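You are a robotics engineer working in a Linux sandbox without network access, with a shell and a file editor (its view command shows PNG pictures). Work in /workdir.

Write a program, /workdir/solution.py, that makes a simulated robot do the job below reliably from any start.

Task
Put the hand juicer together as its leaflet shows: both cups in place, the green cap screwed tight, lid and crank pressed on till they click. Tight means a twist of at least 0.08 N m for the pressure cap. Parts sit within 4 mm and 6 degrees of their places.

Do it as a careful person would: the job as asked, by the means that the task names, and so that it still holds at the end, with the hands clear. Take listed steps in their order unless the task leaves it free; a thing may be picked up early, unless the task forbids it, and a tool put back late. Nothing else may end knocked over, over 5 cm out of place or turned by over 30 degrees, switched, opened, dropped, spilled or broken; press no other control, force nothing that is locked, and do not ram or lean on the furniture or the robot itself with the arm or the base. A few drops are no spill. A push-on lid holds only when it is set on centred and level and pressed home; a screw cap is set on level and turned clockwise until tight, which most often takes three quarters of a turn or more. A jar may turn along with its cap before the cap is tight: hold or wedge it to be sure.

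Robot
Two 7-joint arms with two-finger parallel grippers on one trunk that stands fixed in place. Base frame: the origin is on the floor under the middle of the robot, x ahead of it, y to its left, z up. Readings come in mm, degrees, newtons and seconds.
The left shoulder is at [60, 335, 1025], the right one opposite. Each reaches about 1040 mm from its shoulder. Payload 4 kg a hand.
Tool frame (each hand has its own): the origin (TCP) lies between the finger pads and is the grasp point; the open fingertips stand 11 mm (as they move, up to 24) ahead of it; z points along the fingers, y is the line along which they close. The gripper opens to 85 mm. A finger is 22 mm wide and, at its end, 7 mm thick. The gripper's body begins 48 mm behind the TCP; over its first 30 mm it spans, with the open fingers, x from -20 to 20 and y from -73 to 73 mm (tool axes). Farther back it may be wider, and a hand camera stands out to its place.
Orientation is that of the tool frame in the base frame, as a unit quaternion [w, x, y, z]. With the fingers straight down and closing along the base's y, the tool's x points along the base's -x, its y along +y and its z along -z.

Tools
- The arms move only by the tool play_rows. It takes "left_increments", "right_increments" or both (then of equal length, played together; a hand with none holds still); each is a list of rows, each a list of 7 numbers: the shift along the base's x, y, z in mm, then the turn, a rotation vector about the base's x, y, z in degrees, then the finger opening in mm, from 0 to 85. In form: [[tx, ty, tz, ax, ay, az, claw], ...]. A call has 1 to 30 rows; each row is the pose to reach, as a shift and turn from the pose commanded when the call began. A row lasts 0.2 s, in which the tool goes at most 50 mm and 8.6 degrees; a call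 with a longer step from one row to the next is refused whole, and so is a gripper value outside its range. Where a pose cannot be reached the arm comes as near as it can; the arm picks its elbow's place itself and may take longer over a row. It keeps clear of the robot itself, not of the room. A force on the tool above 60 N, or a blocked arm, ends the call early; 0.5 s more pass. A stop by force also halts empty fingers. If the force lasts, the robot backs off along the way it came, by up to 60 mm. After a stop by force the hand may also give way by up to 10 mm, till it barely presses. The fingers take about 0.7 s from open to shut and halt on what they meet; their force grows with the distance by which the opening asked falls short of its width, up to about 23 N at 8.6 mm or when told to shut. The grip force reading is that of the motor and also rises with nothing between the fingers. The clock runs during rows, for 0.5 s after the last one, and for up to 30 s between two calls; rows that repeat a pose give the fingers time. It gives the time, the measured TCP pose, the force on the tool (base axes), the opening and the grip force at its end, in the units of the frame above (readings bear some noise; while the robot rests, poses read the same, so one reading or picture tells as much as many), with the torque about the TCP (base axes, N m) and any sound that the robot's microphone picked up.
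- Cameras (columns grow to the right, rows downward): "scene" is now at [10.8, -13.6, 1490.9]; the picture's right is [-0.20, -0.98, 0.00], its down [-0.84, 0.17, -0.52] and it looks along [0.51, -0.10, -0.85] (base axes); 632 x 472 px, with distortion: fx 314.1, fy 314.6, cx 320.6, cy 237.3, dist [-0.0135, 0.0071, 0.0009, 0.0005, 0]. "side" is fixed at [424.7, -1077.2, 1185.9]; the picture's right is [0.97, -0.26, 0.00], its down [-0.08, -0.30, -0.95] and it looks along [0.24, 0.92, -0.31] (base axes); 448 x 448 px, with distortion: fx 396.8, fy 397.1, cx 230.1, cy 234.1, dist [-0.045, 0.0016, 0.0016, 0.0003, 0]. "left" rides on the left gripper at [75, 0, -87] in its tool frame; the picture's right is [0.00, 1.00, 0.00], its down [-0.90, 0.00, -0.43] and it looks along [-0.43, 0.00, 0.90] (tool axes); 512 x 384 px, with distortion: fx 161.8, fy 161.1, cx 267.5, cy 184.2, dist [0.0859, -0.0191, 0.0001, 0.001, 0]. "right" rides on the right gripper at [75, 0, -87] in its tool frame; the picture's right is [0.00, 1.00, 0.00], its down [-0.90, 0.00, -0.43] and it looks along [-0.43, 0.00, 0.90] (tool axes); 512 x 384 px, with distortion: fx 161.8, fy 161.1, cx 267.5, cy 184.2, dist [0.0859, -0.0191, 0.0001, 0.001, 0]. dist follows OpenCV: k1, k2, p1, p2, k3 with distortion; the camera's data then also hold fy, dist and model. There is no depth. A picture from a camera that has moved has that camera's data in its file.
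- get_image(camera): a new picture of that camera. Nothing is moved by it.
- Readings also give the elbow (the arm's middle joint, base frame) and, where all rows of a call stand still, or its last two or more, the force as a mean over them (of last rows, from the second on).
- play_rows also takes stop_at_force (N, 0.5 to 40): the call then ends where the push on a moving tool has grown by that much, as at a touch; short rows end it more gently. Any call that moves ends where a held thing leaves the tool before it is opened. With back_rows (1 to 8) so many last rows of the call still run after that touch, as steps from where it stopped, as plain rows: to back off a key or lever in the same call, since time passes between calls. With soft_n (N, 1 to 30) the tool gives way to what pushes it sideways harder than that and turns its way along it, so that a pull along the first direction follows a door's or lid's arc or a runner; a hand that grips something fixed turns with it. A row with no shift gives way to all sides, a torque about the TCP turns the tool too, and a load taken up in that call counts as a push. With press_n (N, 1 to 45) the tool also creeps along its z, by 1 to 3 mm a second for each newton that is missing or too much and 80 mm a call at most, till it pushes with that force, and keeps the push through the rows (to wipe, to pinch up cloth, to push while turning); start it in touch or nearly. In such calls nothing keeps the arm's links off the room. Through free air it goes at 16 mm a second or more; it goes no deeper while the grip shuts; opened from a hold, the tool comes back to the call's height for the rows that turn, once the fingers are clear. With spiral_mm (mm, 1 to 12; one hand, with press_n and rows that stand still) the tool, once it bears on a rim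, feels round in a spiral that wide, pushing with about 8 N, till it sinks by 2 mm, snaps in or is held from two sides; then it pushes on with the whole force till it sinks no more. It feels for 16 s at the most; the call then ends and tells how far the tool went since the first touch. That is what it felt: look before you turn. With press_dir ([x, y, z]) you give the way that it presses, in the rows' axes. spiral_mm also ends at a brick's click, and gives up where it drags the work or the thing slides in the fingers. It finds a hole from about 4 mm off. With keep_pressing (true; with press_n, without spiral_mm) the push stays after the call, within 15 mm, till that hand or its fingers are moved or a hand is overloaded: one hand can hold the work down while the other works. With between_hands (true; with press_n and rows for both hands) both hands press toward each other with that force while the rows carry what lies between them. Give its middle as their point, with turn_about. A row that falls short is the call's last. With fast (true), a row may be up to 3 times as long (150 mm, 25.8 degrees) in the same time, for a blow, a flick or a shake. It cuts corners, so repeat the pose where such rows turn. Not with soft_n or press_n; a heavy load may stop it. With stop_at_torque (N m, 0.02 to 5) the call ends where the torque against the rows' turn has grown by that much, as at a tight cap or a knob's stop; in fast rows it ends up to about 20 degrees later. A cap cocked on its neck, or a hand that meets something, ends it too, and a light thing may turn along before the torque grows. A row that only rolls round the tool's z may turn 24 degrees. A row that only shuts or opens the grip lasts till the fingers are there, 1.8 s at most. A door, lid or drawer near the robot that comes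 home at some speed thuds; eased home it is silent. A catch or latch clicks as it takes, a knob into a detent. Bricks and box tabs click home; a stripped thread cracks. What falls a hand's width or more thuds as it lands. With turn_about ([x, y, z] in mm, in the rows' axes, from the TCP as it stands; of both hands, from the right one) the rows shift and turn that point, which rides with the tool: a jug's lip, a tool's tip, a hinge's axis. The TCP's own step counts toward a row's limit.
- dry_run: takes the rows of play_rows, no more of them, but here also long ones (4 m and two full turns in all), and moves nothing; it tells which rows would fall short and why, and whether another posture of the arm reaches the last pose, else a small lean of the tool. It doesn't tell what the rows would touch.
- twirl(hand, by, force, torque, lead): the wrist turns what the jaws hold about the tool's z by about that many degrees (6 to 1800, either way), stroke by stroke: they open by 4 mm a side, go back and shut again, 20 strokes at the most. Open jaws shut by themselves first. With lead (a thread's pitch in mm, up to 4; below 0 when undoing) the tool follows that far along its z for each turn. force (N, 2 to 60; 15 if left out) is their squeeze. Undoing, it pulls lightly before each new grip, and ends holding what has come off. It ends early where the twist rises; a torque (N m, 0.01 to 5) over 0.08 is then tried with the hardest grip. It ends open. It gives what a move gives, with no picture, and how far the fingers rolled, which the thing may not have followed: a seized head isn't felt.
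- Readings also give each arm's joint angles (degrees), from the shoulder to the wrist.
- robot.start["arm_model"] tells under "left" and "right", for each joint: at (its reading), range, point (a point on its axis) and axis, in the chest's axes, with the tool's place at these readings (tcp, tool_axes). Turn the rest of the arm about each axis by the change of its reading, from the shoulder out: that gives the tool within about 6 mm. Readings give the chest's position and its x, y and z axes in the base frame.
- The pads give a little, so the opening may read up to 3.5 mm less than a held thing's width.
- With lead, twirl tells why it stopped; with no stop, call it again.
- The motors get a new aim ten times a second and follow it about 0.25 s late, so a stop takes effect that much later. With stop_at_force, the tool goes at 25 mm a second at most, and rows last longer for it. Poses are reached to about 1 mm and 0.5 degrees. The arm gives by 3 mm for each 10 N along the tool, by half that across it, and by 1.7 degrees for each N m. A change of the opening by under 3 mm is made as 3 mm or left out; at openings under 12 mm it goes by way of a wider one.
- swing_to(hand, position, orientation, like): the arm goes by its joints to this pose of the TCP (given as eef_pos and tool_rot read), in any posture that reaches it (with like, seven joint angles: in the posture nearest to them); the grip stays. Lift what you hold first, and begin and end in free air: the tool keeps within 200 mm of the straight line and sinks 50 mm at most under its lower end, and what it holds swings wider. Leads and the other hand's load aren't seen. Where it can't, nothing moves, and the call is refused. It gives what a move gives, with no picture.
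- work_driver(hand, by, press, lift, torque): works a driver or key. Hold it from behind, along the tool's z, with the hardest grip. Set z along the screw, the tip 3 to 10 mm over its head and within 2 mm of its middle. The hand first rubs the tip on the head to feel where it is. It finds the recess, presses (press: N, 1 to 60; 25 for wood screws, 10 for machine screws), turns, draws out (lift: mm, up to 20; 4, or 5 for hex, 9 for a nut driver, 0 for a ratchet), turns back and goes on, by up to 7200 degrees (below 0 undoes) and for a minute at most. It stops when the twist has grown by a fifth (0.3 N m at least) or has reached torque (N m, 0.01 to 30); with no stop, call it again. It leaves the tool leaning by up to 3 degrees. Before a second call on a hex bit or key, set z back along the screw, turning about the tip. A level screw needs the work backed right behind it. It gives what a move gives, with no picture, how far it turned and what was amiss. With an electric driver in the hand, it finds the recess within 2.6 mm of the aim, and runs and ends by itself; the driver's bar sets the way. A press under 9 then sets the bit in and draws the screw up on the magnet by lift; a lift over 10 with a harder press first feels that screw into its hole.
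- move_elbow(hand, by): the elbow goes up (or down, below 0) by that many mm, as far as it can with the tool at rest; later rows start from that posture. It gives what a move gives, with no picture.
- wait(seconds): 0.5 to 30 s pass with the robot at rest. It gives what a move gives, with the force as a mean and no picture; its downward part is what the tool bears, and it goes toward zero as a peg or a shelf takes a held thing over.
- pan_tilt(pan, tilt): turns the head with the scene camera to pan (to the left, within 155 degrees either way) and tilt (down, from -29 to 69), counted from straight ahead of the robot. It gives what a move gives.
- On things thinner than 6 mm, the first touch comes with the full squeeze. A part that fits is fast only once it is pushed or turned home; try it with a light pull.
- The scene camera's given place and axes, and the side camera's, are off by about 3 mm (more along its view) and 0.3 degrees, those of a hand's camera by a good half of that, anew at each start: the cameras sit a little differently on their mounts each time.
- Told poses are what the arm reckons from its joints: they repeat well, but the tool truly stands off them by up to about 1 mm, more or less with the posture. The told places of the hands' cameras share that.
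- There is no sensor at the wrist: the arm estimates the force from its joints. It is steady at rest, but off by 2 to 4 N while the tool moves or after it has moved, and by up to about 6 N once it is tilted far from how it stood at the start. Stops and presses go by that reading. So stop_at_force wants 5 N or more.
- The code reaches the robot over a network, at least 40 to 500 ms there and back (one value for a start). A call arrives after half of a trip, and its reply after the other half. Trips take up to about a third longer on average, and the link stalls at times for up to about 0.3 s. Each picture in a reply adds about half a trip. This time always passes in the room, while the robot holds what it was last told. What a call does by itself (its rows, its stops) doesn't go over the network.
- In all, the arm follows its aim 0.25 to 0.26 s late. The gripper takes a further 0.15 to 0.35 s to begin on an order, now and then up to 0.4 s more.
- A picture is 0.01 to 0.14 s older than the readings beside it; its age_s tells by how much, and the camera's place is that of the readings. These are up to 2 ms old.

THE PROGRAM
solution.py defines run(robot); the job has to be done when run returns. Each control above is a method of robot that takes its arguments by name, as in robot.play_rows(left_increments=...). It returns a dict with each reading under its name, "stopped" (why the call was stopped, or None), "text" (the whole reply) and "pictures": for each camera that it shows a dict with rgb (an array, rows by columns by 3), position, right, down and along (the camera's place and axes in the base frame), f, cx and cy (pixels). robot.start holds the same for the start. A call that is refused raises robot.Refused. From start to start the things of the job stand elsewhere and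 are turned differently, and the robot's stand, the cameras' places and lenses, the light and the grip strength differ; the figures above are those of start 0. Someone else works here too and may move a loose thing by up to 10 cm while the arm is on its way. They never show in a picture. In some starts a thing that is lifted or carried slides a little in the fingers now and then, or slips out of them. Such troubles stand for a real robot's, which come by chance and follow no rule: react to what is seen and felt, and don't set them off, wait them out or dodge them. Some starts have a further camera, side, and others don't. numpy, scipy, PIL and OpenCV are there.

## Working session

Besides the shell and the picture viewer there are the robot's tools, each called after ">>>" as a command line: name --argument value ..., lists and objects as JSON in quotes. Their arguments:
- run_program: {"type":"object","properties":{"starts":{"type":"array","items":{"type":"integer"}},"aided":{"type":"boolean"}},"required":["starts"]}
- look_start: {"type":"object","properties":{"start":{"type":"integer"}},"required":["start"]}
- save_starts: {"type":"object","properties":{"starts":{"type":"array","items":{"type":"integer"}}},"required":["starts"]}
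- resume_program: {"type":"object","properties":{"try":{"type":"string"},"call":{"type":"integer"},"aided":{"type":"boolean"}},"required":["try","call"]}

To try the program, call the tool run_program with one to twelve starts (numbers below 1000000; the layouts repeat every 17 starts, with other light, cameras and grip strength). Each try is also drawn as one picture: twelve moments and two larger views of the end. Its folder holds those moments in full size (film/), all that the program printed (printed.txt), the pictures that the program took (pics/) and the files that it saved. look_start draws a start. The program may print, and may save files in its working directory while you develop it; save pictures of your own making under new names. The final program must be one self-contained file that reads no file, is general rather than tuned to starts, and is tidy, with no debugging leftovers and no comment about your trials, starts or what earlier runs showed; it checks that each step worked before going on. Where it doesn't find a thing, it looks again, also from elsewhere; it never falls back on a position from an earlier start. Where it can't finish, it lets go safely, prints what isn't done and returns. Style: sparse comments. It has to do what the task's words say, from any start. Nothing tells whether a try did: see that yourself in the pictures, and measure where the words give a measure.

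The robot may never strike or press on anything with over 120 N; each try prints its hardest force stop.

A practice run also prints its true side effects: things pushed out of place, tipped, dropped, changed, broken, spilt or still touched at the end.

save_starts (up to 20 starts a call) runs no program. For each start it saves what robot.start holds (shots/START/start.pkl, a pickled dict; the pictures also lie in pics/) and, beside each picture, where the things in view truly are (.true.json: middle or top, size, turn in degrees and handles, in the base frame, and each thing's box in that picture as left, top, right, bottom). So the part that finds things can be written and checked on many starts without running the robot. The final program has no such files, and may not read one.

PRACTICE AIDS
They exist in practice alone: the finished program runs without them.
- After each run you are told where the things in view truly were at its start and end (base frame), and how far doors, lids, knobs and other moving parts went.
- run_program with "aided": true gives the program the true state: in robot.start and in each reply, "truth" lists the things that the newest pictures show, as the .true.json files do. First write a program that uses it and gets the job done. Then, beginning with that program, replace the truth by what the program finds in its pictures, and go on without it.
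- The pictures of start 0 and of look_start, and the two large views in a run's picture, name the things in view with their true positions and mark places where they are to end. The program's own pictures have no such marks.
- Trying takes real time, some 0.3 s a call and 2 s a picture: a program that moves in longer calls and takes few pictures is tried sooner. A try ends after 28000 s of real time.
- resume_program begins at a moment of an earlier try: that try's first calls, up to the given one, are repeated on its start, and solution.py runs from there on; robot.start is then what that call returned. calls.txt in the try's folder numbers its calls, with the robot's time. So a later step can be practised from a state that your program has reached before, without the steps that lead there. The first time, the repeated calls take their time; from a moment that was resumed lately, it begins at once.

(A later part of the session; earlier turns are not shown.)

```bash
cd /workdir; ls dev; wc -l dev/*.py solution.py; ls -d */ | tail -20
```

```text
a_geom.py
anom.py
b_hand.py
b_parts.py
c_vision.py
calib.pkl
d_arm.py
dimfit.py
dims.py
e1.py
e2.py
e3.py
e4.py
e_find.py
ed.py
f_plan.old
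f_plan.py
fin.py
fing.py
fitdims.py
fitdims2.py
g_job.old
g_job.py
lib0.py
load.py
mk.sh
ov.py
rl.py
stats.py
stats2.py
t.py
t_hand.py
tfind.py
tplan.py
tr.py
tshow.py
tsing.py
tsyn.py
view.py
why.py
world0.pkl
world1.pkl
world10.pkl
world11.pkl
world12.pkl
world13.pkl
world14.pkl
world15.pkl
world16.pkl
world17.pkl
world18.pkl
world19.pkl
world2.pkl
world3.pkl
world4.pkl
world5.pkl
world6.pkl
world7.pkl
world8.pkl
world9.pkl
x1.py
x10.py
x11.py
x2.py
x3.py
x4.py
x5.py
x6.py
x7.py
x8.py
x9.py
z_dev.py
   266 dev/a_geom.py
     7 dev/anom.py
    55 dev/b_hand.py
    65 dev/b_parts.py
   267 dev/c_vision.py
   215 dev/d_arm.py
    25 dev/dimfit.py
    22 dev/dims.py
    11 dev/e1.py
    23 dev/e2.py
    39 dev/e3.py
    26 dev/e4.py
   284 dev/e_find.py
     4 dev/ed.py
   319 dev/f_plan.py
    18 dev/fin.py
    30 dev/fing.py
    50 dev/fitdims.py
    41 dev/fitdims2.py
   608 dev/g_job.py
    46 dev/lib0.py
    12 dev/load.py
    10 dev/ov.py
    33 dev/rl.py
     9 dev/stats.py
    24 dev/stats2.py
    11 dev/t.py
    23 dev/t_hand.py
    31 dev/tfind.py
    46 dev/tplan.py
     7 dev/tr.py
    16 dev/tshow.py
    17 dev/tsing.py
    39 dev/tsyn.py
    30 dev/view.py
    14 dev/why.py
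     5 dev/x1.py
     5 dev/x10.py
    14 dev/x11.py
     2 dev/x2.py
    14 dev/x3.py
    11 dev/x4.py
    14 dev/x5.py
    13 dev/x6.py
    17 dev/x7.py
    12 dev/x8.py
    22 dev/x9.py
    69 dev/z_dev.py
  2148 solution.py
  5089 total
dev/
pics/
runs/
shots/
start0/
```

```bash
cd /workdir/dev; cat d_arm.py; cat f_plan.py
```

```text
# ---------------------------------------------------------------- arms

UPPER_ARM, FOREARM, WRIST_TO_TCP, REACH = 420.8, 314.3, 309.5, 724.0
DOWN = frame(R=np.diag([-1.0, 1.0, -1.0]))
LENS = vec(75, 0, -87)
HOME_JOINTS = [-60, 24, -56, 92, 21, 75, 1]
LOWEST_ELBOW = 1040.0


class Trouble(Exception):
    tries = 1


class Lost(Trouble):
    tries = 4


def pointing(p, yaw=0.0, lean=0.0):
    """A tool pose whose camera looks toward the heading yaw, with the fingers swung that way by lean."""
    return frame(p) @ rz(yaw) @ ry(-lean) @ DOWN


class Arm:
    def __init__(self, rig, side):
        self.rig, self.side = rig, side
        self.sign = 1 if side == "left" else -1
        self.model, self.chest = rig.robot.start["arm_model"][side], vec(*rig.now["chest position"])
        self.shoulder = self.chest + self.model["point"][1]
        self.home = pointing((440, 480 * self.sign, 1030), 180)
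        self.grip = 85.0

    def read(self, name):
        return self.rig.now[self.side + "_" + name]

    @property
    def other(self):
        return self.rig.arms[self.side == "left"]

    @property
    def pose(self):
        w, x, y, z = self.read("tool_rot")
        return frame(self.read("eef_pos"), Rotation.from_quat([x, y, z, w]).as_matrix())

    @property
    def swivel(self):
        """How far the elbow is swung outward from its highest place."""
        along, elbow = unit(apply(self.pose, (0, 0, -WRIST_TO_TCP)) - self.shoulder), self.read("elbow") - self.shoulder
        up = unit(UP - along * along[2])
        return heading((elbow @ up, self.sign * elbow @ np.cross(up, along)))

    def tool_at(self, joints):
        """The tool's pose at these joint angles."""
        T = frame(self.chest)
        for point, axis, change in zip(self.model["point"], self.model["axis"], joints - vec(*self.model["at"])):
            T = T @ frame(point, turn(unit(axis) * change)) @ frame(-vec(*point))
        return T @ frame(self.model["tcp"], np.transpose(self.model["tool_axes"]))

    def forearm(self, p, z, swivel=20.0):
        """The forearm's direction for a tool at p that points along z, and the wrist's distance from the shoulder."""
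        span = p - WRIST_TO_TCP * z - self.shoulder
        along, d = unit(span), np.clip(norm(span), 200, UPPER_ARM + FOREARM - 1)[..., None]
        cosine = (FOREARM ** 2 + d * d - UPPER_ARM ** 2) / (2 * FOREARM * d)
        up = unit(UP - along * along[..., 2:])
        elbow = np.cos(np.radians(swivel)) * up + np.sin(np.radians(swivel)) * self.sign * np.cross(up, along)
        return along * cosine - elbow * np.sqrt(1 - cosine ** 2), norm(span)

    def posture(self, T):
        """Stretch in mm, wrist bend and wrist roll in degrees."""
        x, z = T[..., :3, 0], T[..., :3, 2]
        fore, reach = self.forearm(T[..., :3, 3], z)
        return reach, angle(fore, z), np.degrees(np.arctan2(dot(np.cross(fore, x), z), dot(fore, x)))

    def cramped(self, wrist):
        """By how much the wrist is too near the body."""
        return 190 + 0.35 * np.maximum(100 - self.sign * wrist[..., 1], 0) - wrist[..., 0]

    def forearm_axes(self, p, z):
        """The way in which the elbow bends the forearm, its hinge, and the forearm's direction."""
        fore = self.forearm(p, z)[0]
        hinge = unit(np.cross(p - WRIST_TO_TCP * z - self.shoulder, fore))
        return np.cross(hinge, fore), hinge, fore

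    def flexion(self, p, z):
        """How far the wrist bends, and to which side, counted from the way in which the elbow bends."""
        inward, hinge, fore = self.forearm_axes(p, z)
        return angle(z, fore), np.degrees(np.arctan2(dot(z, hinge), dot(z, inward)))

    def flexed(self, p, z):
        """For a way through the places p, directions from the first of z to the last in which the wrist bends evenly."""
        bend, side = (np.radians(np.linspace(a[0], a[-1], len(p)))[:, None] for a in self.flexion(p, z))
        for _ in range(10):
            inward, hinge, fore = self.forearm_axes(p, z)
            z = unit(z + np.cos(bend) * fore + np.sin(bend) * (np.cos(side) * inward + np.sin(side) * hinge))
        return z

    def strain(self, T):
        """How awkward the poses are; infinite beyond the arm's range."""
        p, z, (reach, bend, roll) = T[..., :3, 3], T[..., :3, 2], self.posture(T)
        wrist, straight = p - WRIST_TO_TCP * z, np.min([angle(self.forearm(p, z, s)[0], z) for s in (-10, 20, 50)], 0)
        hard = np.maximum([(reach - REACH) / 40 + 1, (bend - 95) / 15, (np.abs(roll) - 110) / 40], 0)
        soft = np.maximum([(400 - reach) / 65, (44 - straight) / 18, (np.abs(self.flexion(p, z)[1]) - 70) / 40,
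                           self.cramped(wrist) / 60 + 1, -self.sign * wrist[..., 1] / 110 - 1], 0)
        cost = (hard ** 2).sum(0) + (soft ** 4).sum(0) + np.maximum(-self.sign * p[..., 1], 0) / 300
        return np.where((hard.max(0) > 1) | (soft.max(0) > 1.5), np.inf, cost)

    def limb(self, T):
        """Points along the middle of hand, wrist and forearm."""
        p, z, t = T[:3, 3], T[:3, 2], np.linspace(0, 1, 8)[:, None]
        return np.vstack([p - z * (110 + t * (WRIST_TO_TCP - 110)), p - z * WRIST_TO_TCP - t * FOREARM * self.forearm(p, z)[0]])

    def distance(self, T):
        return norm(self.limb(T)[:, None] - self.other.limb(self.other.pose)).min()

    def drawn_in(self, p, z, least=0.0):
        """The place near p, at its height, that keeps the wrist within the arm's range and least from the shoulder."""
        p = p + vec(max(self.cramped(p - WRIST_TO_TCP * z), 0), 0, 0)
        span = p - WRIST_TO_TCP * z - self.shoulder
        limits = np.sqrt(np.maximum(vec(least, REACH) ** 2 - span[2] ** 2, 1))
        return p + (np.clip(norm(span[:2]), *limits) - norm(span[:2])) * unit(vec(*span[:2], 0))

    def raised(self, T, height):
        return frame(self.drawn_in(vec(*T[:2, 3], max(height, T[2, 3])), T[:3, 2]), T[:3, :3])

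    def sweep(self, A, B):
        """Poses from A to B in which the wrist neither straightens nor meets a stop."""
        joint = self.sign * self.read("joint angles")[6]
        first, last = joint + wrap(self.posture(A)[2] - joint), self.posture(B)[2]
        count = int(max(apart(A, B)[0] / 25, angle(A[:3, 2], B[:3, 2]) / 8, abs(last - first) / 12)) + 2
        straight, poses, least = np.linspace(A, B, count), [], min(self.posture(A)[0], self.posture(B)[0], 400)
        places, ways = straight[:, :3, 3], unit(straight[:, :3, 2])
        bend, side = self.flexion(places, ways)
        if bend.min() < min(bend[0], bend[-1], 38) - 5 or np.abs(np.diff(side)).max() > 180:
            ways = self.flexed(places, ways)
        for p, z, roll in list(zip(places, ways, np.linspace(first, last, count)))[1:-1]:
            p = self.drawn_in(p, z, least)
            y = unit(np.cross(z, self.forearm(p, z)[0]))
            poses.append(frame(p, np.c_[np.cross(y, z), y, z]) @ rz(roll))
        return poses + [B]


def paced(start, poses, step=45.0, swing=8.0):
    """Rows that pass evenly through poses, no longer than step and swing."""
    knots = [start] + list(poses)
    cost = np.cumsum([0] + [max(d / step, a / swing, 1e-6) for d, a in map(apart, knots, knots[1:])])
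    rows = []
    for c in np.linspace(0, cost[-1], int(np.ceil(cost[-1])) + 1)[1:]:
        i = min(np.searchsorted(cost, c), len(knots) - 1)
        rows.append(blend(knots[i - 1], knots[i], (c - cost[i - 1]) / (cost[i] - cost[i - 1])))
    return rows


class Rig:
    def __init__(self, robot):
        self.robot, self.now, self.clicks = robot, robot.start, 0
        self.arms = [Arm(self, side) for side in HANDS]

    def call(self, name, **options):
        try:
            reply = getattr(self.robot, name)(**options)
        except self.robot.Refused as refusal:
            raise Trouble("the robot refused a move: %s" % refusal)
        self.clicks += any(word in str(reply.get("heard")) for word in ("snap", "click"))
        self.now = {**self.now, **reply}
        return self.now

    @staticmethod
    def rows(arm, start, poses):
        return [np.r_[T[:3, 3] - start[:3, 3], turn_of(T[:3, :3] @ start[:3, :3].T), arm.grip].tolist() for T in poses]

    def reaches(self, arm, poses):
        rows = self.rows(arm, arm.pose, poses[::-(len(poses) // 30 + 1)][::-1])
        try:
            return "fall short" not in self.robot.dry_run(**{arm.side + "_increments": rows})["text"]
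        except self.robot.Refused:
            return True

    def play(self, paths, **options):
        """Moves the arms through their rows of poses; returns why it was stopped, if it was."""
        count = max(map(len, paths.values()))
        starts = {arm: arm.pose for arm in paths}
        for first in range(0, count, 30):
            rows = {}
            for arm, path in paths.items():
                part = [path[min(i, len(path) - 1)] for i in range(first, min(count, first + 30))]
                rows[arm.side + "_increments"], starts[arm] = self.rows(arm, starts[arm], part), part[-1]
            if self.call("play_rows", **rows, **options)["stopped"]:
                break
        return self.now["stopped"]

    def go(self, arm, poses, step=45.0, swing=8.0, **options):
        return self.play({arm: paced(arm.pose, poses, step, swing) + [poses[-1]]}, **options)

    def twist(self, arm, degrees, pivot, **options):
        """Turns a hand that points down clockwise about the upright through the pivot; one that does not lean just rolls."""
        turns = np.linspace(0, degrees, int(degrees / 20) + 2)[1:]
        if angle(arm.pose[:3, 2], -UP) < 4:
            return self.play({arm: [arm.pose @ rz(a) for a in turns]}, **options)
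        return self.go(arm, [frame(pivot) @ rz(-a) @ frame(-pivot) @ arm.pose for a in turns], **options)

    def untwist(self, arm):
        """Gives an arm that is at home its usual posture back, if it has drifted from it."""
        joints = vec(*arm.read("joint angles"))
        drift = np.abs(joints - HOME_JOINTS)
        if drift.max() > 35:
            stages = np.linspace(joints, HOME_JOINTS, int(drift[:6].max() / 70) + 2)[1:]
            for like, T in zip(stages, [arm.tool_at(stage) for stage in stages[:-1]] + [arm.home]):
                x, y, z, w = Rotation.from_matrix(T[:3, :3]).as_quat().tolist()
                self.call("swing_to", hand=arm.side, position=T[:3, 3].tolist(), orientation=[w, x, y, z], like=like.tolist())

    def set_grip(self, arm, opening):
        arm.grip = float(np.clip(opening, 0, 85))
        self.play({arm: [arm.pose] * 2})
        return arm.read("opening")


# ---------------------------------------------------------------- planning

# Where a part is gripped: the axis and height, the width there, how far the fingertips reach past, a wall's radius,
# the angles that the fingers may make with the part's axis, and a price for holds that are less sure.
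LEANS = (0, 8, 12, 16, 20, 24, 35, 45, 55, 62, 70, 90, 110, 125, 135, 145, 160, 180)
Hold = namedtuple("Hold", "at height width depth radius leans price", defaults=[0.0, LEANS, 0.0])
AXIS = (0, 0)
CUP_HOLDS = [Hold(AXIS, 48, 56.5, 12), Hold(AXIS, 34, 55, 8, price=0.5), Hold(AXIS, 59, 4, 6, 26.7, (35, 45, 55), 12)]
HOLDS = {
    "pulp cup": CUP_HOLDS,
    "juice cup": CUP_HOLDS,
    "bowl": [Hold(AXIS, 62, 10, 12), Hold(AXIS, 64, 4, 9, 55.5, price=0.5)],
    "cap": [Hold(AXIS, 11, 29, 4), Hold(AXIS, 14, 29, 2.5, price=0.5)],
    "seal": [Hold(AXIS, 6.5, 39, 4.5)],
    "strainer": [Hold(AXIS, 67, 4.5, 4, 43.5), Hold(AXIS, -6, 47.7, 9, leans=LEANS[9:], price=0.5),
                 Hold(AXIS, 80.5, 4.5, 8, 43.5, (62, 66, 68), 1)],
    "auger": [Hold(AXIS, 122, 13.8, 12), Hold(AXIS, 85, 13.8, 4, price=0.5)],
    "lid": [Hold((0, CHUTE_Y), 45, 32.5, 9)],
    "pusher": [Hold(AXIS, 34, 33.6, 4)],
    "crank": [Hold(AXIS, 13, 26, 8), Hold((0, KNOB_Y), 33, 22.5, 7, price=0.5)],
}
DEAREST = 40.0
Grasp = namedtuple("Grasp", "hold lean kind point tool")
Plan = namedtuple("Plan", "cost arm grasp opening goal")


def grasp_by(name, index, azimuth, lean, flip):
    hold = HOLDS[name][index]
    point = shift(*hold.at, hold.height) @ rz(azimuth) @ shift(y=hold.radius)
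    tool = point @ DOWN @ rz(flip) @ ry(lean) @ shift(z=hold.depth - tip_of(hold.width))
    return Grasp(hold, lean, (index, lean, flip), point[:3, 3], tool)


@functools.lru_cache(None)
def grasps(name):
    return [grasp_by(name, i, azimuth, sign * lean, flip) for i, hold in enumerate(HOLDS[name]) for azimuth in range(0, 360, 15)
            for lean in hold.leans for sign in (1, -1)[:1 + (0 < lean < 180)] for flip in (0, 180)[:1 + (hold.radius > 0)]]


def seating_price(grasp):
    return abs(grasp.lean) / 10 if grasp.kind[0] == 0 and abs(grasp.lean) <= 24 else np.inf


def backed(T, distance):
    return T @ shift(z=-distance)


def overdraft(margin):
    """The price of going below a margin, which is done by 3 mm at most and only for want of another way."""
    return 0.0 if margin >= 0 else 5 - 6 * margin if margin > -3 else np.inf


def shortfall(gap, least, ample):
    return 3 * np.clip((ample - gap) / (ample - least), 0, 1) ** 2 + overdraft(gap - least)


def slant(tools):
    tilt = angle(tools[..., :3, 2], -UP)
    return np.where(tilt < 73, (np.maximum(tilt - 45, 0) / 13) ** 2, np.inf)


def distrust(arm, tools, failed):
    """The price of tool poses for being like those at which this arm has failed."""
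    return sum(3.0 * ((norm(tools[..., :3, 3] - T[:3, 3]) < 25) & (angle(tools[..., :3, 0], T[:3, 0]) < 40))
               for tried, T in failed if tried is arm)


def touching(point, R, opening):
    """The tool's pose, turned by R, in which the lowest part of its fingertips is at the point."""
    tips = apply(R, [(x, s * (opening / 2 + y), tip_of(opening)) for x in (-10, 10) for y in (0, 7) for s in (-1, 1)])
    return frame(point - tips[tips[:, 2] < tips[:, 2].min() + 0.3].mean(0)) @ R


class Planner:
    """Chooses grasps, places, viewpoints and routes among the things of the world, less the one being handled."""

    def __init__(self, rig, world, name=None):
        self.rig, self.world, self.name = rig, world, name
        self.cloud = np.vstack([apply(T, shape.cloud) for shape, T in world.others(name, "board")])

    def floor_gap(self, points):
        return (points[:, 2] - self.world.ground(points, 4)).min()

    def hand_over_floor(self, T, opening):
        pieces = hand_pieces(opening)
        return min(self.floor_gap(apply(T, np.vstack(pieces[:2]))), self.floor_gap(apply(T, np.vstack(pieces[2:]))) - 4)

    def load_gap(self, P, cloud):
        shape = SHAPES[self.name]
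        near = apply(inv(P), cloud[norm(cloud - apply(P, shape.middle)) < shape.radius + 25])
        return shape.distance(near).min(initial=30)

    def room(self, arm, T, opening, load=None):
        """The least gap round a hand at T, and round the part that it holds at the pose load in its own frame."""
        cloud = np.vstack([self.cloud, apply(arm.other.pose, hand_cloud())])
        gaps = [hand_gaps(T, opening, cloud).min(), self.hand_over_floor(T, opening), (arm.distance(T) - 152) / 2]
        if load is not None:
            gaps += [self.load_gap(T @ load, cloud), self.floor_gap(apply(T @ load, SHAPES[self.name].hull))]
        return min(gaps)

    def foot(self, arm, T, opening, load):
        """Where the way up from T turns vertical: at T, or farther back along the fingers if that is clearer."""
        def clearance(back):
            poses = [backed(T, d) for d in range(25, back + 1, 25)]
            poses += [arm.raised(backed(T, back), backed(T, back)[2, 3] + z) for z in (25, 50, 80, 120)]
            folded = max(330 - arm.posture(backed(T, back))[0], 0)
            return min([10] + [self.room(arm, P, opening, load) for P in poses]) - back / 50 - folded / 10

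        return backed(T, max((0, 50, 100), key=clearance))

    def route(self, arm, B, opening, load=None):
        """Poses that lead up, across and down to B, as low as is safe. The fingers take the opening after the way up."""
        A, end = self.foot(arm, arm.pose, arm.read("opening"), load), self.foot(arm, B, opening, load)
        best = 0.0, None
        for rise in range(0, 400, 25):
            top = min(A[2, 3], end[2, 3]) + rise
            a, b = arm.raised(A, top), arm.raised(end, top)
            across, gap = arm.sweep(a, b), self.room(arm, a, max(opening, arm.read("opening")), load)
            if rise and arm.posture(np.array(across))[1].max() > 113 and best[0] > 5:
                break
            for T in across[::2] + across[1::2]:
                gap = min(gap, self.room(arm, T, opening, load))
                if gap <= best[0]:
                    break
            else:
                up, down = ([E] + [arm.raised(E, z) for z in np.arange(E[2, 3] + 30, top, 30)] for E in (A, end))
                best = gap + 1, (up + [a], across, down[::-1] + [B])
                if gap > 18:
                    break
        if best[0] < 5:
            raise Trouble("there is no clear way for the %s hand" % arm.side)
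        return best[1]

    def inland(self, arm, load, goal):
        """Where the held part should begin to rise and turn for the tool pose goal: not at the table's edge."""
        A, opening, here = arm.pose, arm.read("opening"), self.world.middle(self.name)
        if self.world.brink(here) < 0.2 or here[2] > BOARD_Z + 150:
            return A
        steps, least = np.mgrid[0:301:30, -300:301:30, 0:1].reshape(3, -1).T, min(9, self.room(arm, A, opening, load) - 2)
        crowding = np.exp(-cKDTree(self.cloud[:, :2]).query((here + steps)[:, :2])[0] / 50)
        costs = 1000 * self.world.brink(here + steps) + 300 * crowding + norm(steps) + norm((goal[:3, 3] - A[:3, 3] - steps)[:, :2])
        for step in itertools.takewhile(np.any, steps[np.argsort(costs)]):
            B = frame(step) @ A
            above = [arm.raised(B, z) for z in np.arange(B[2, 3] + 20, max(goal[2, 3], B[2, 3] + 30), 40)]
            if (arm.strain(np.array(above + [B])).max() < 4 and all(self.room(arm, T, opening, load) > 22 for T in above)
                    and all(self.room(arm, T, opening, load) > least for T in paced(A, [B], 15))):
                return B
        return A

    def viewpoints(self, arms, target, size, distance, slopes, earlier=(), avoid=None):
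        """Arms and tool poses for a good look at the target from a new side, the best first."""
        upward = np.clip(30 - np.degrees(np.arctan(size / distance)), 0, 14)
        sights = np.array([frame(target) @ rz(a) @ ry(180 - s) @ shift(z=-distance) for a in range(0, 360, 30) for s in slopes])
        aims = np.array([rz(roll) @ inv(frame(LENS) @ ry(-upward) @ rx(side)) for roll in range(0, 360, 30) for side in (-25, 0, 25)])
        ways, poses = sights[:, :3, 2], sights[:, None] @ aims
        probes = target + 0.5 * min(size, 30) * vec((1, 0, 1), (-1, 0, 1), (0, 1, 1), (0, -1, 1))
        others = [(shape, T) for shape, T in self.world.others("board") if norm(apply(T, shape.middle) - target) > 1]
        sight = 2.5 * np.maximum(ways[:, 0], 0) + [4 * covered(probes, S[:3, 3], others).mean() for S in sights]
        for eye in earlier:
            sight += np.maximum(60 - angle(ways, target - eye), 0) / 8
        costs = np.array([sight[:, None] + arm.strain(poses) + angle(poses[..., :3, 2], -UP) / 30
                          + norm(poses[..., :3, 3] - arm.pose[:3, 3]) / 400
                          + np.abs(arm.posture(poses)[2] - arm.posture(arm.pose)[2]) / 150 for arm in arms])
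        for index in np.argsort(costs, None)[:min(400, np.isfinite(costs).sum())]:
            k, i, j = np.unravel_index(index, costs.shape)
            arm, T = arms[k], poses[i, j]
            line = target - ways[i] * np.arange(25, distance, 8)[:, None]
            if (arm.sign * (T - arm.other.pose)[1, 3] > -30 and hand_gaps(arm.other.pose, arm.other.read("opening"), line).min() > 8
                    and self.room(arm, T, 85) > 20 and (avoid is None or hand_gaps(T, 85, avoid).min() > 20)):
                yield arm, T

    def at_part(self, P, grasp):
        """The tool's pose for this grasp of the part at P, lifted as need be to keep the fingers off the floor."""
        T = P @ grasp.tool
        return shift(z=max(0, 1.5 - self.hand_over_floor(T, grasp.hold.width))) @ T

    def pick_cost(self, arm, P, grasp, limit):
        """What it costs to take the part at P this way, if less than the limit, and the opening to come with."""
        T, width = self.at_part(P, grasp), grasp.hold.width
        touch, own = apply(inv(T) @ P, grasp.point), apply(P, SHAPES[self.name].cloud)
        closed = hand_gaps(T, width, own, 5)
        margins = tip_of(width) - touch[2] - 2, 7 - abs(touch[0]), closed[:2].min() + 2.5, closed[2:].min() - 0.3
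        base = sum(map(overdraft, margins)) + norm(T[:3, 3] - (P @ grasp.tool)[:3, 3]) / 4
        way_in = [T, backed(T, 22), backed(T, 45)] + [arm.raised(backed(T, 45), T[2, 3] + z) for z in (75, 120)]
        best = np.inf, None
        for spare, price in ((22, 0), (12, 1)):
            opening, cost = min(width + spare, 85), base + price
            if cost < limit:
                cost += shortfall(min(hand_gaps(Q, opening, own, 5).min() for Q in way_in[:3]), 2, 4.5)
                cost += shortfall(self.hand_over_floor(T, opening), 0.8, 1.2) + 0.3 * arm.strain(way_in[2])
            for Q in way_in:
                if cost < limit:
                    cost += shortfall(hand_gaps(Q, opening, self.cloud, 12).min(), 2.5, 10) / 2
            if cost < limit:
                best = limit, _ = cost, opening
        return best

    def taking(self, P, usable, onward=(0, 0)):
        """The arms and grasps for the part at P, the least awkward first; onward is each arm's price for what follows."""
        tools = P @ np.array([g.tool for g in usable])
        options = [(cost, arm, g) for arm, more in zip(self.rig.arms, onward)
                   for cost, g in zip(arm.strain(tools) + slant(tools) + more, usable) if cost < np.inf]
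        return sorted(options, key=lambda o: o[0]) or [(np.inf, None, None)]

    def taking_cost(self, P, usable, onward=(0, 0)):
        best = DEAREST
        for cost, arm, grasp in self.taking(P, usable, onward):
            if cost >= best or best < 1:
                break
            best = min(best, cost + self.pick_cost(arm, P, grasp, best - cost)[0])
        return best

    def put_cost(self, arm, P, grasp, entry):
        T, width = self.at_part(P, grasp), grasp.hold.width
        cost = 2 * shortfall(-norm(T[:3, 3] - (P @ grasp.tool)[:3, 3]), -5.5 if self.name == "seal" else -3.5, 0) + slant(T)
        cost += arm.strain(shift(z=entry) @ T) + 0.3 * arm.strain(backed(T, 45))
        for Q, spare in ((T, 10), (T, 0), (backed(T, 22), 10), (backed(T, 45), 10), (shift(z=entry / 2) @ T, 0), (shift(z=entry) @ T, 0)):
            if cost < np.inf:
                cost += shortfall(hand_gaps(Q, width + spare, self.cloud, 12).min(), 1.2, 8) / 3
        return cost

    def plan(self, goals, prices, entry, price_of, failed=(), sequel=lambda i: 0):
        """The cheapest way to bring the part to one of the goal poses, by a grasp for which price_of is finite.

        sequel gives the further price of a goal, which takes long to reckon.
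        """
        P, goals, options = self.world.poses[self.name], np.array(goals), []
        usable = [g for g in grasps(self.name) if price_of(g) < np.inf]
        tools = P @ np.array([g.tool for g in usable])
        for arm in self.rig.arms:
            costs = arm.strain(tools) + slant(tools) + distrust(arm, tools, failed)
            options += [(c + price_of(g), arm, g) for c, g in zip(costs, usable) if c < np.inf]
        best, put = Plan(DEAREST, None, None, None, None), {}
        for cost, arm, grasp in sorted(options, key=lambda o: o[0]):
            strains = arm.strain(goals @ grasp.tool) + prices
            if cost + (strains + slant(goals @ grasp.tool)).min() >= best.cost:
                continue
            more, opening = self.pick_cost(arm, P, grasp, best.cost - cost - strains.min())
            for i in np.argsort(strains)[:60]:
                total = cost + more + strains[i]
                if total >= best.cost:
                    break
                key = arm, grasp.kind, (goals[i] @ grasp.tool).round(1).tobytes()
                if key not in put:
                    put[key] = self.put_cost(arm, goals[i], grasp, entry)
                total += put[key]
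                if total < best.cost and total + sequel(i) < best.cost:
                    best = Plan(total + sequel(i), arm, grasp, opening, goals[i])
        return best if best.arm else None

    def free_places(self, R):
        """Poses on open parts of the board for the part turned by R and then to any heading, with their prices."""
        shape, stand = SHAPES[self.name], self.world.poses["stand"][:3, 3]
        size = norm((apply(R, shape.hull - shape.middle))[:, :2]).max()
        grid = np.mgrid[-390:391:20, -140:141:20, 12:13].reshape(3, -1).T
        grid = apply(self.world.poses["board"], grid[(np.abs(grid[:, :2]) + size < (405, 160)).all(1)])
        gaps = cKDTree(self.cloud[:, :2]).query(grid[:, :2])[0] - size
        prices = (np.maximum(70 - gaps, 0) / 25 + np.abs(grid[:, 0] - 470) / 200 + np.abs(grid[:, 1] - stand[1]) / 300
                  + norm(grid - self.world.middle(self.name)) / 400 + 4 * self.world.brink(grid))
        chosen = []
        for i in np.argsort(prices):
            if gaps[i] > 10 and len(chosen) < 10 and all(norm(grid[i] - grid[j]) > 50 for j in chosen):
                chosen.append(i)
        goals = [self.world.rested(self.name, frame(grid[i]) @ rz(a) @ R @ frame(-shape.middle)) for i in chosen for a in range(0, 360, 30)]
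        return goals, np.repeat(prices[chosen], 12)

    def seating_costs(self, seats, entry):
        """For each arm and each grasp that may seat the part: by how much that is dearer than by the best."""
        def cost(arm, grasp):
            strains = arm.strain(np.array(seats) @ grasp.tool)
            return strains.min() + seating_price(grasp) + self.put_cost(arm, seats[strains.argmin()], grasp, entry)

        costs = np.array([[cost(arm, g) for g in grasps(self.name) if seating_price(g) < np.inf] for arm in self.rig.arms])
        return costs - min(costs.min(), DEAREST)

    def relay(self, tilt, price, failed, onward):
        """A plan that sets the part on the board with this tilt, where it is easy to take for the next step."""
        @functools.lru_cache(None)
        def sequel(k):
            return self.taking_cost(places[k], usable, onward) - least[k]

        usable = [g for g in grasps(self.name) if g.kind[0] == 0 and (35 <= abs(g.lean) <= 45 if tilt else seating_price(g) < np.inf)]
        places, prices = self.free_places(ry(tilt))
        least = [self.taking(P, usable, onward)[0][0] for P in places]
        rolls = (0, -15, 15, -30, 30) if tilt and not SHAPES[self.name].keyed else (0,)
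        goals, prices = [P @ rz(a) for P in places for a in rolls], np.repeat(prices + least + price, len(rolls))
        return goals and self.plan(goals, prices, 30, lambda g: g.hold.price, failed, lambda i: sequel(i // len(rolls)))

    def regrasp(self, failed, onward=(0, 0)):
        """A plan that stands the part upright on the board, or else lays it so that this can be done next."""
        plans = []
        for tilt, price in [(0, 0)] + [(t, 6) for t in LOOKS[self.name].tilts if 60 < abs(t) < 120]:
            if not any(plan.cost < price for plan in plans):
                plans += filter(None, [self.relay(tilt, price, failed, (0, 0) if tilt else onward)])
        return min(plans, key=lambda plan: plan.cost, default=None)

    def place_for(self, load, tilt, failed):
        """A free place at which the held part can be set down with this tilt, if there is one."""
        goals, prices = self.free_places(ry(tilt))
        grasp, arm = load.plan.grasp, load.arm
        costs = [price + arm.strain(P @ grasp.tool) + distrust(arm, P @ grasp.tool, failed) + self.put_cost(arm, P, grasp, 30)
                 for P, price in zip(goals, prices)]
        return goals[np.argmin(costs)] if min(costs, default=np.inf) < np.inf else None

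    def handiest(self, choices, opening, rise):
        """Of several (price, poses) for an empty hand that comes from rise above, the arm and poses that suit best."""
        ranked = [(price + arm.strain(np.array(poses + [shift(z=rise) @ poses[0]])).max(), arm, poses)
                  for price, poses in choices for arm in self.rig.arms]
        best = np.inf, None, None
        for cost, arm, poses in sorted(ranked, key=lambda r: r[0]):
            if cost < best[0]:
                way = poses + [shift(z=z) @ poses[0] for z in np.arange(15, rise, 15)]
                cost += shortfall(min(hand_gaps(T, opening, self.cloud, 12).min() for T in way), 1, 6)
                best = min(best, (cost, arm, poses), key=lambda r: r[0])
        if not best[1]:
            raise Trouble("neither hand can get there")
        return best[1:]
```

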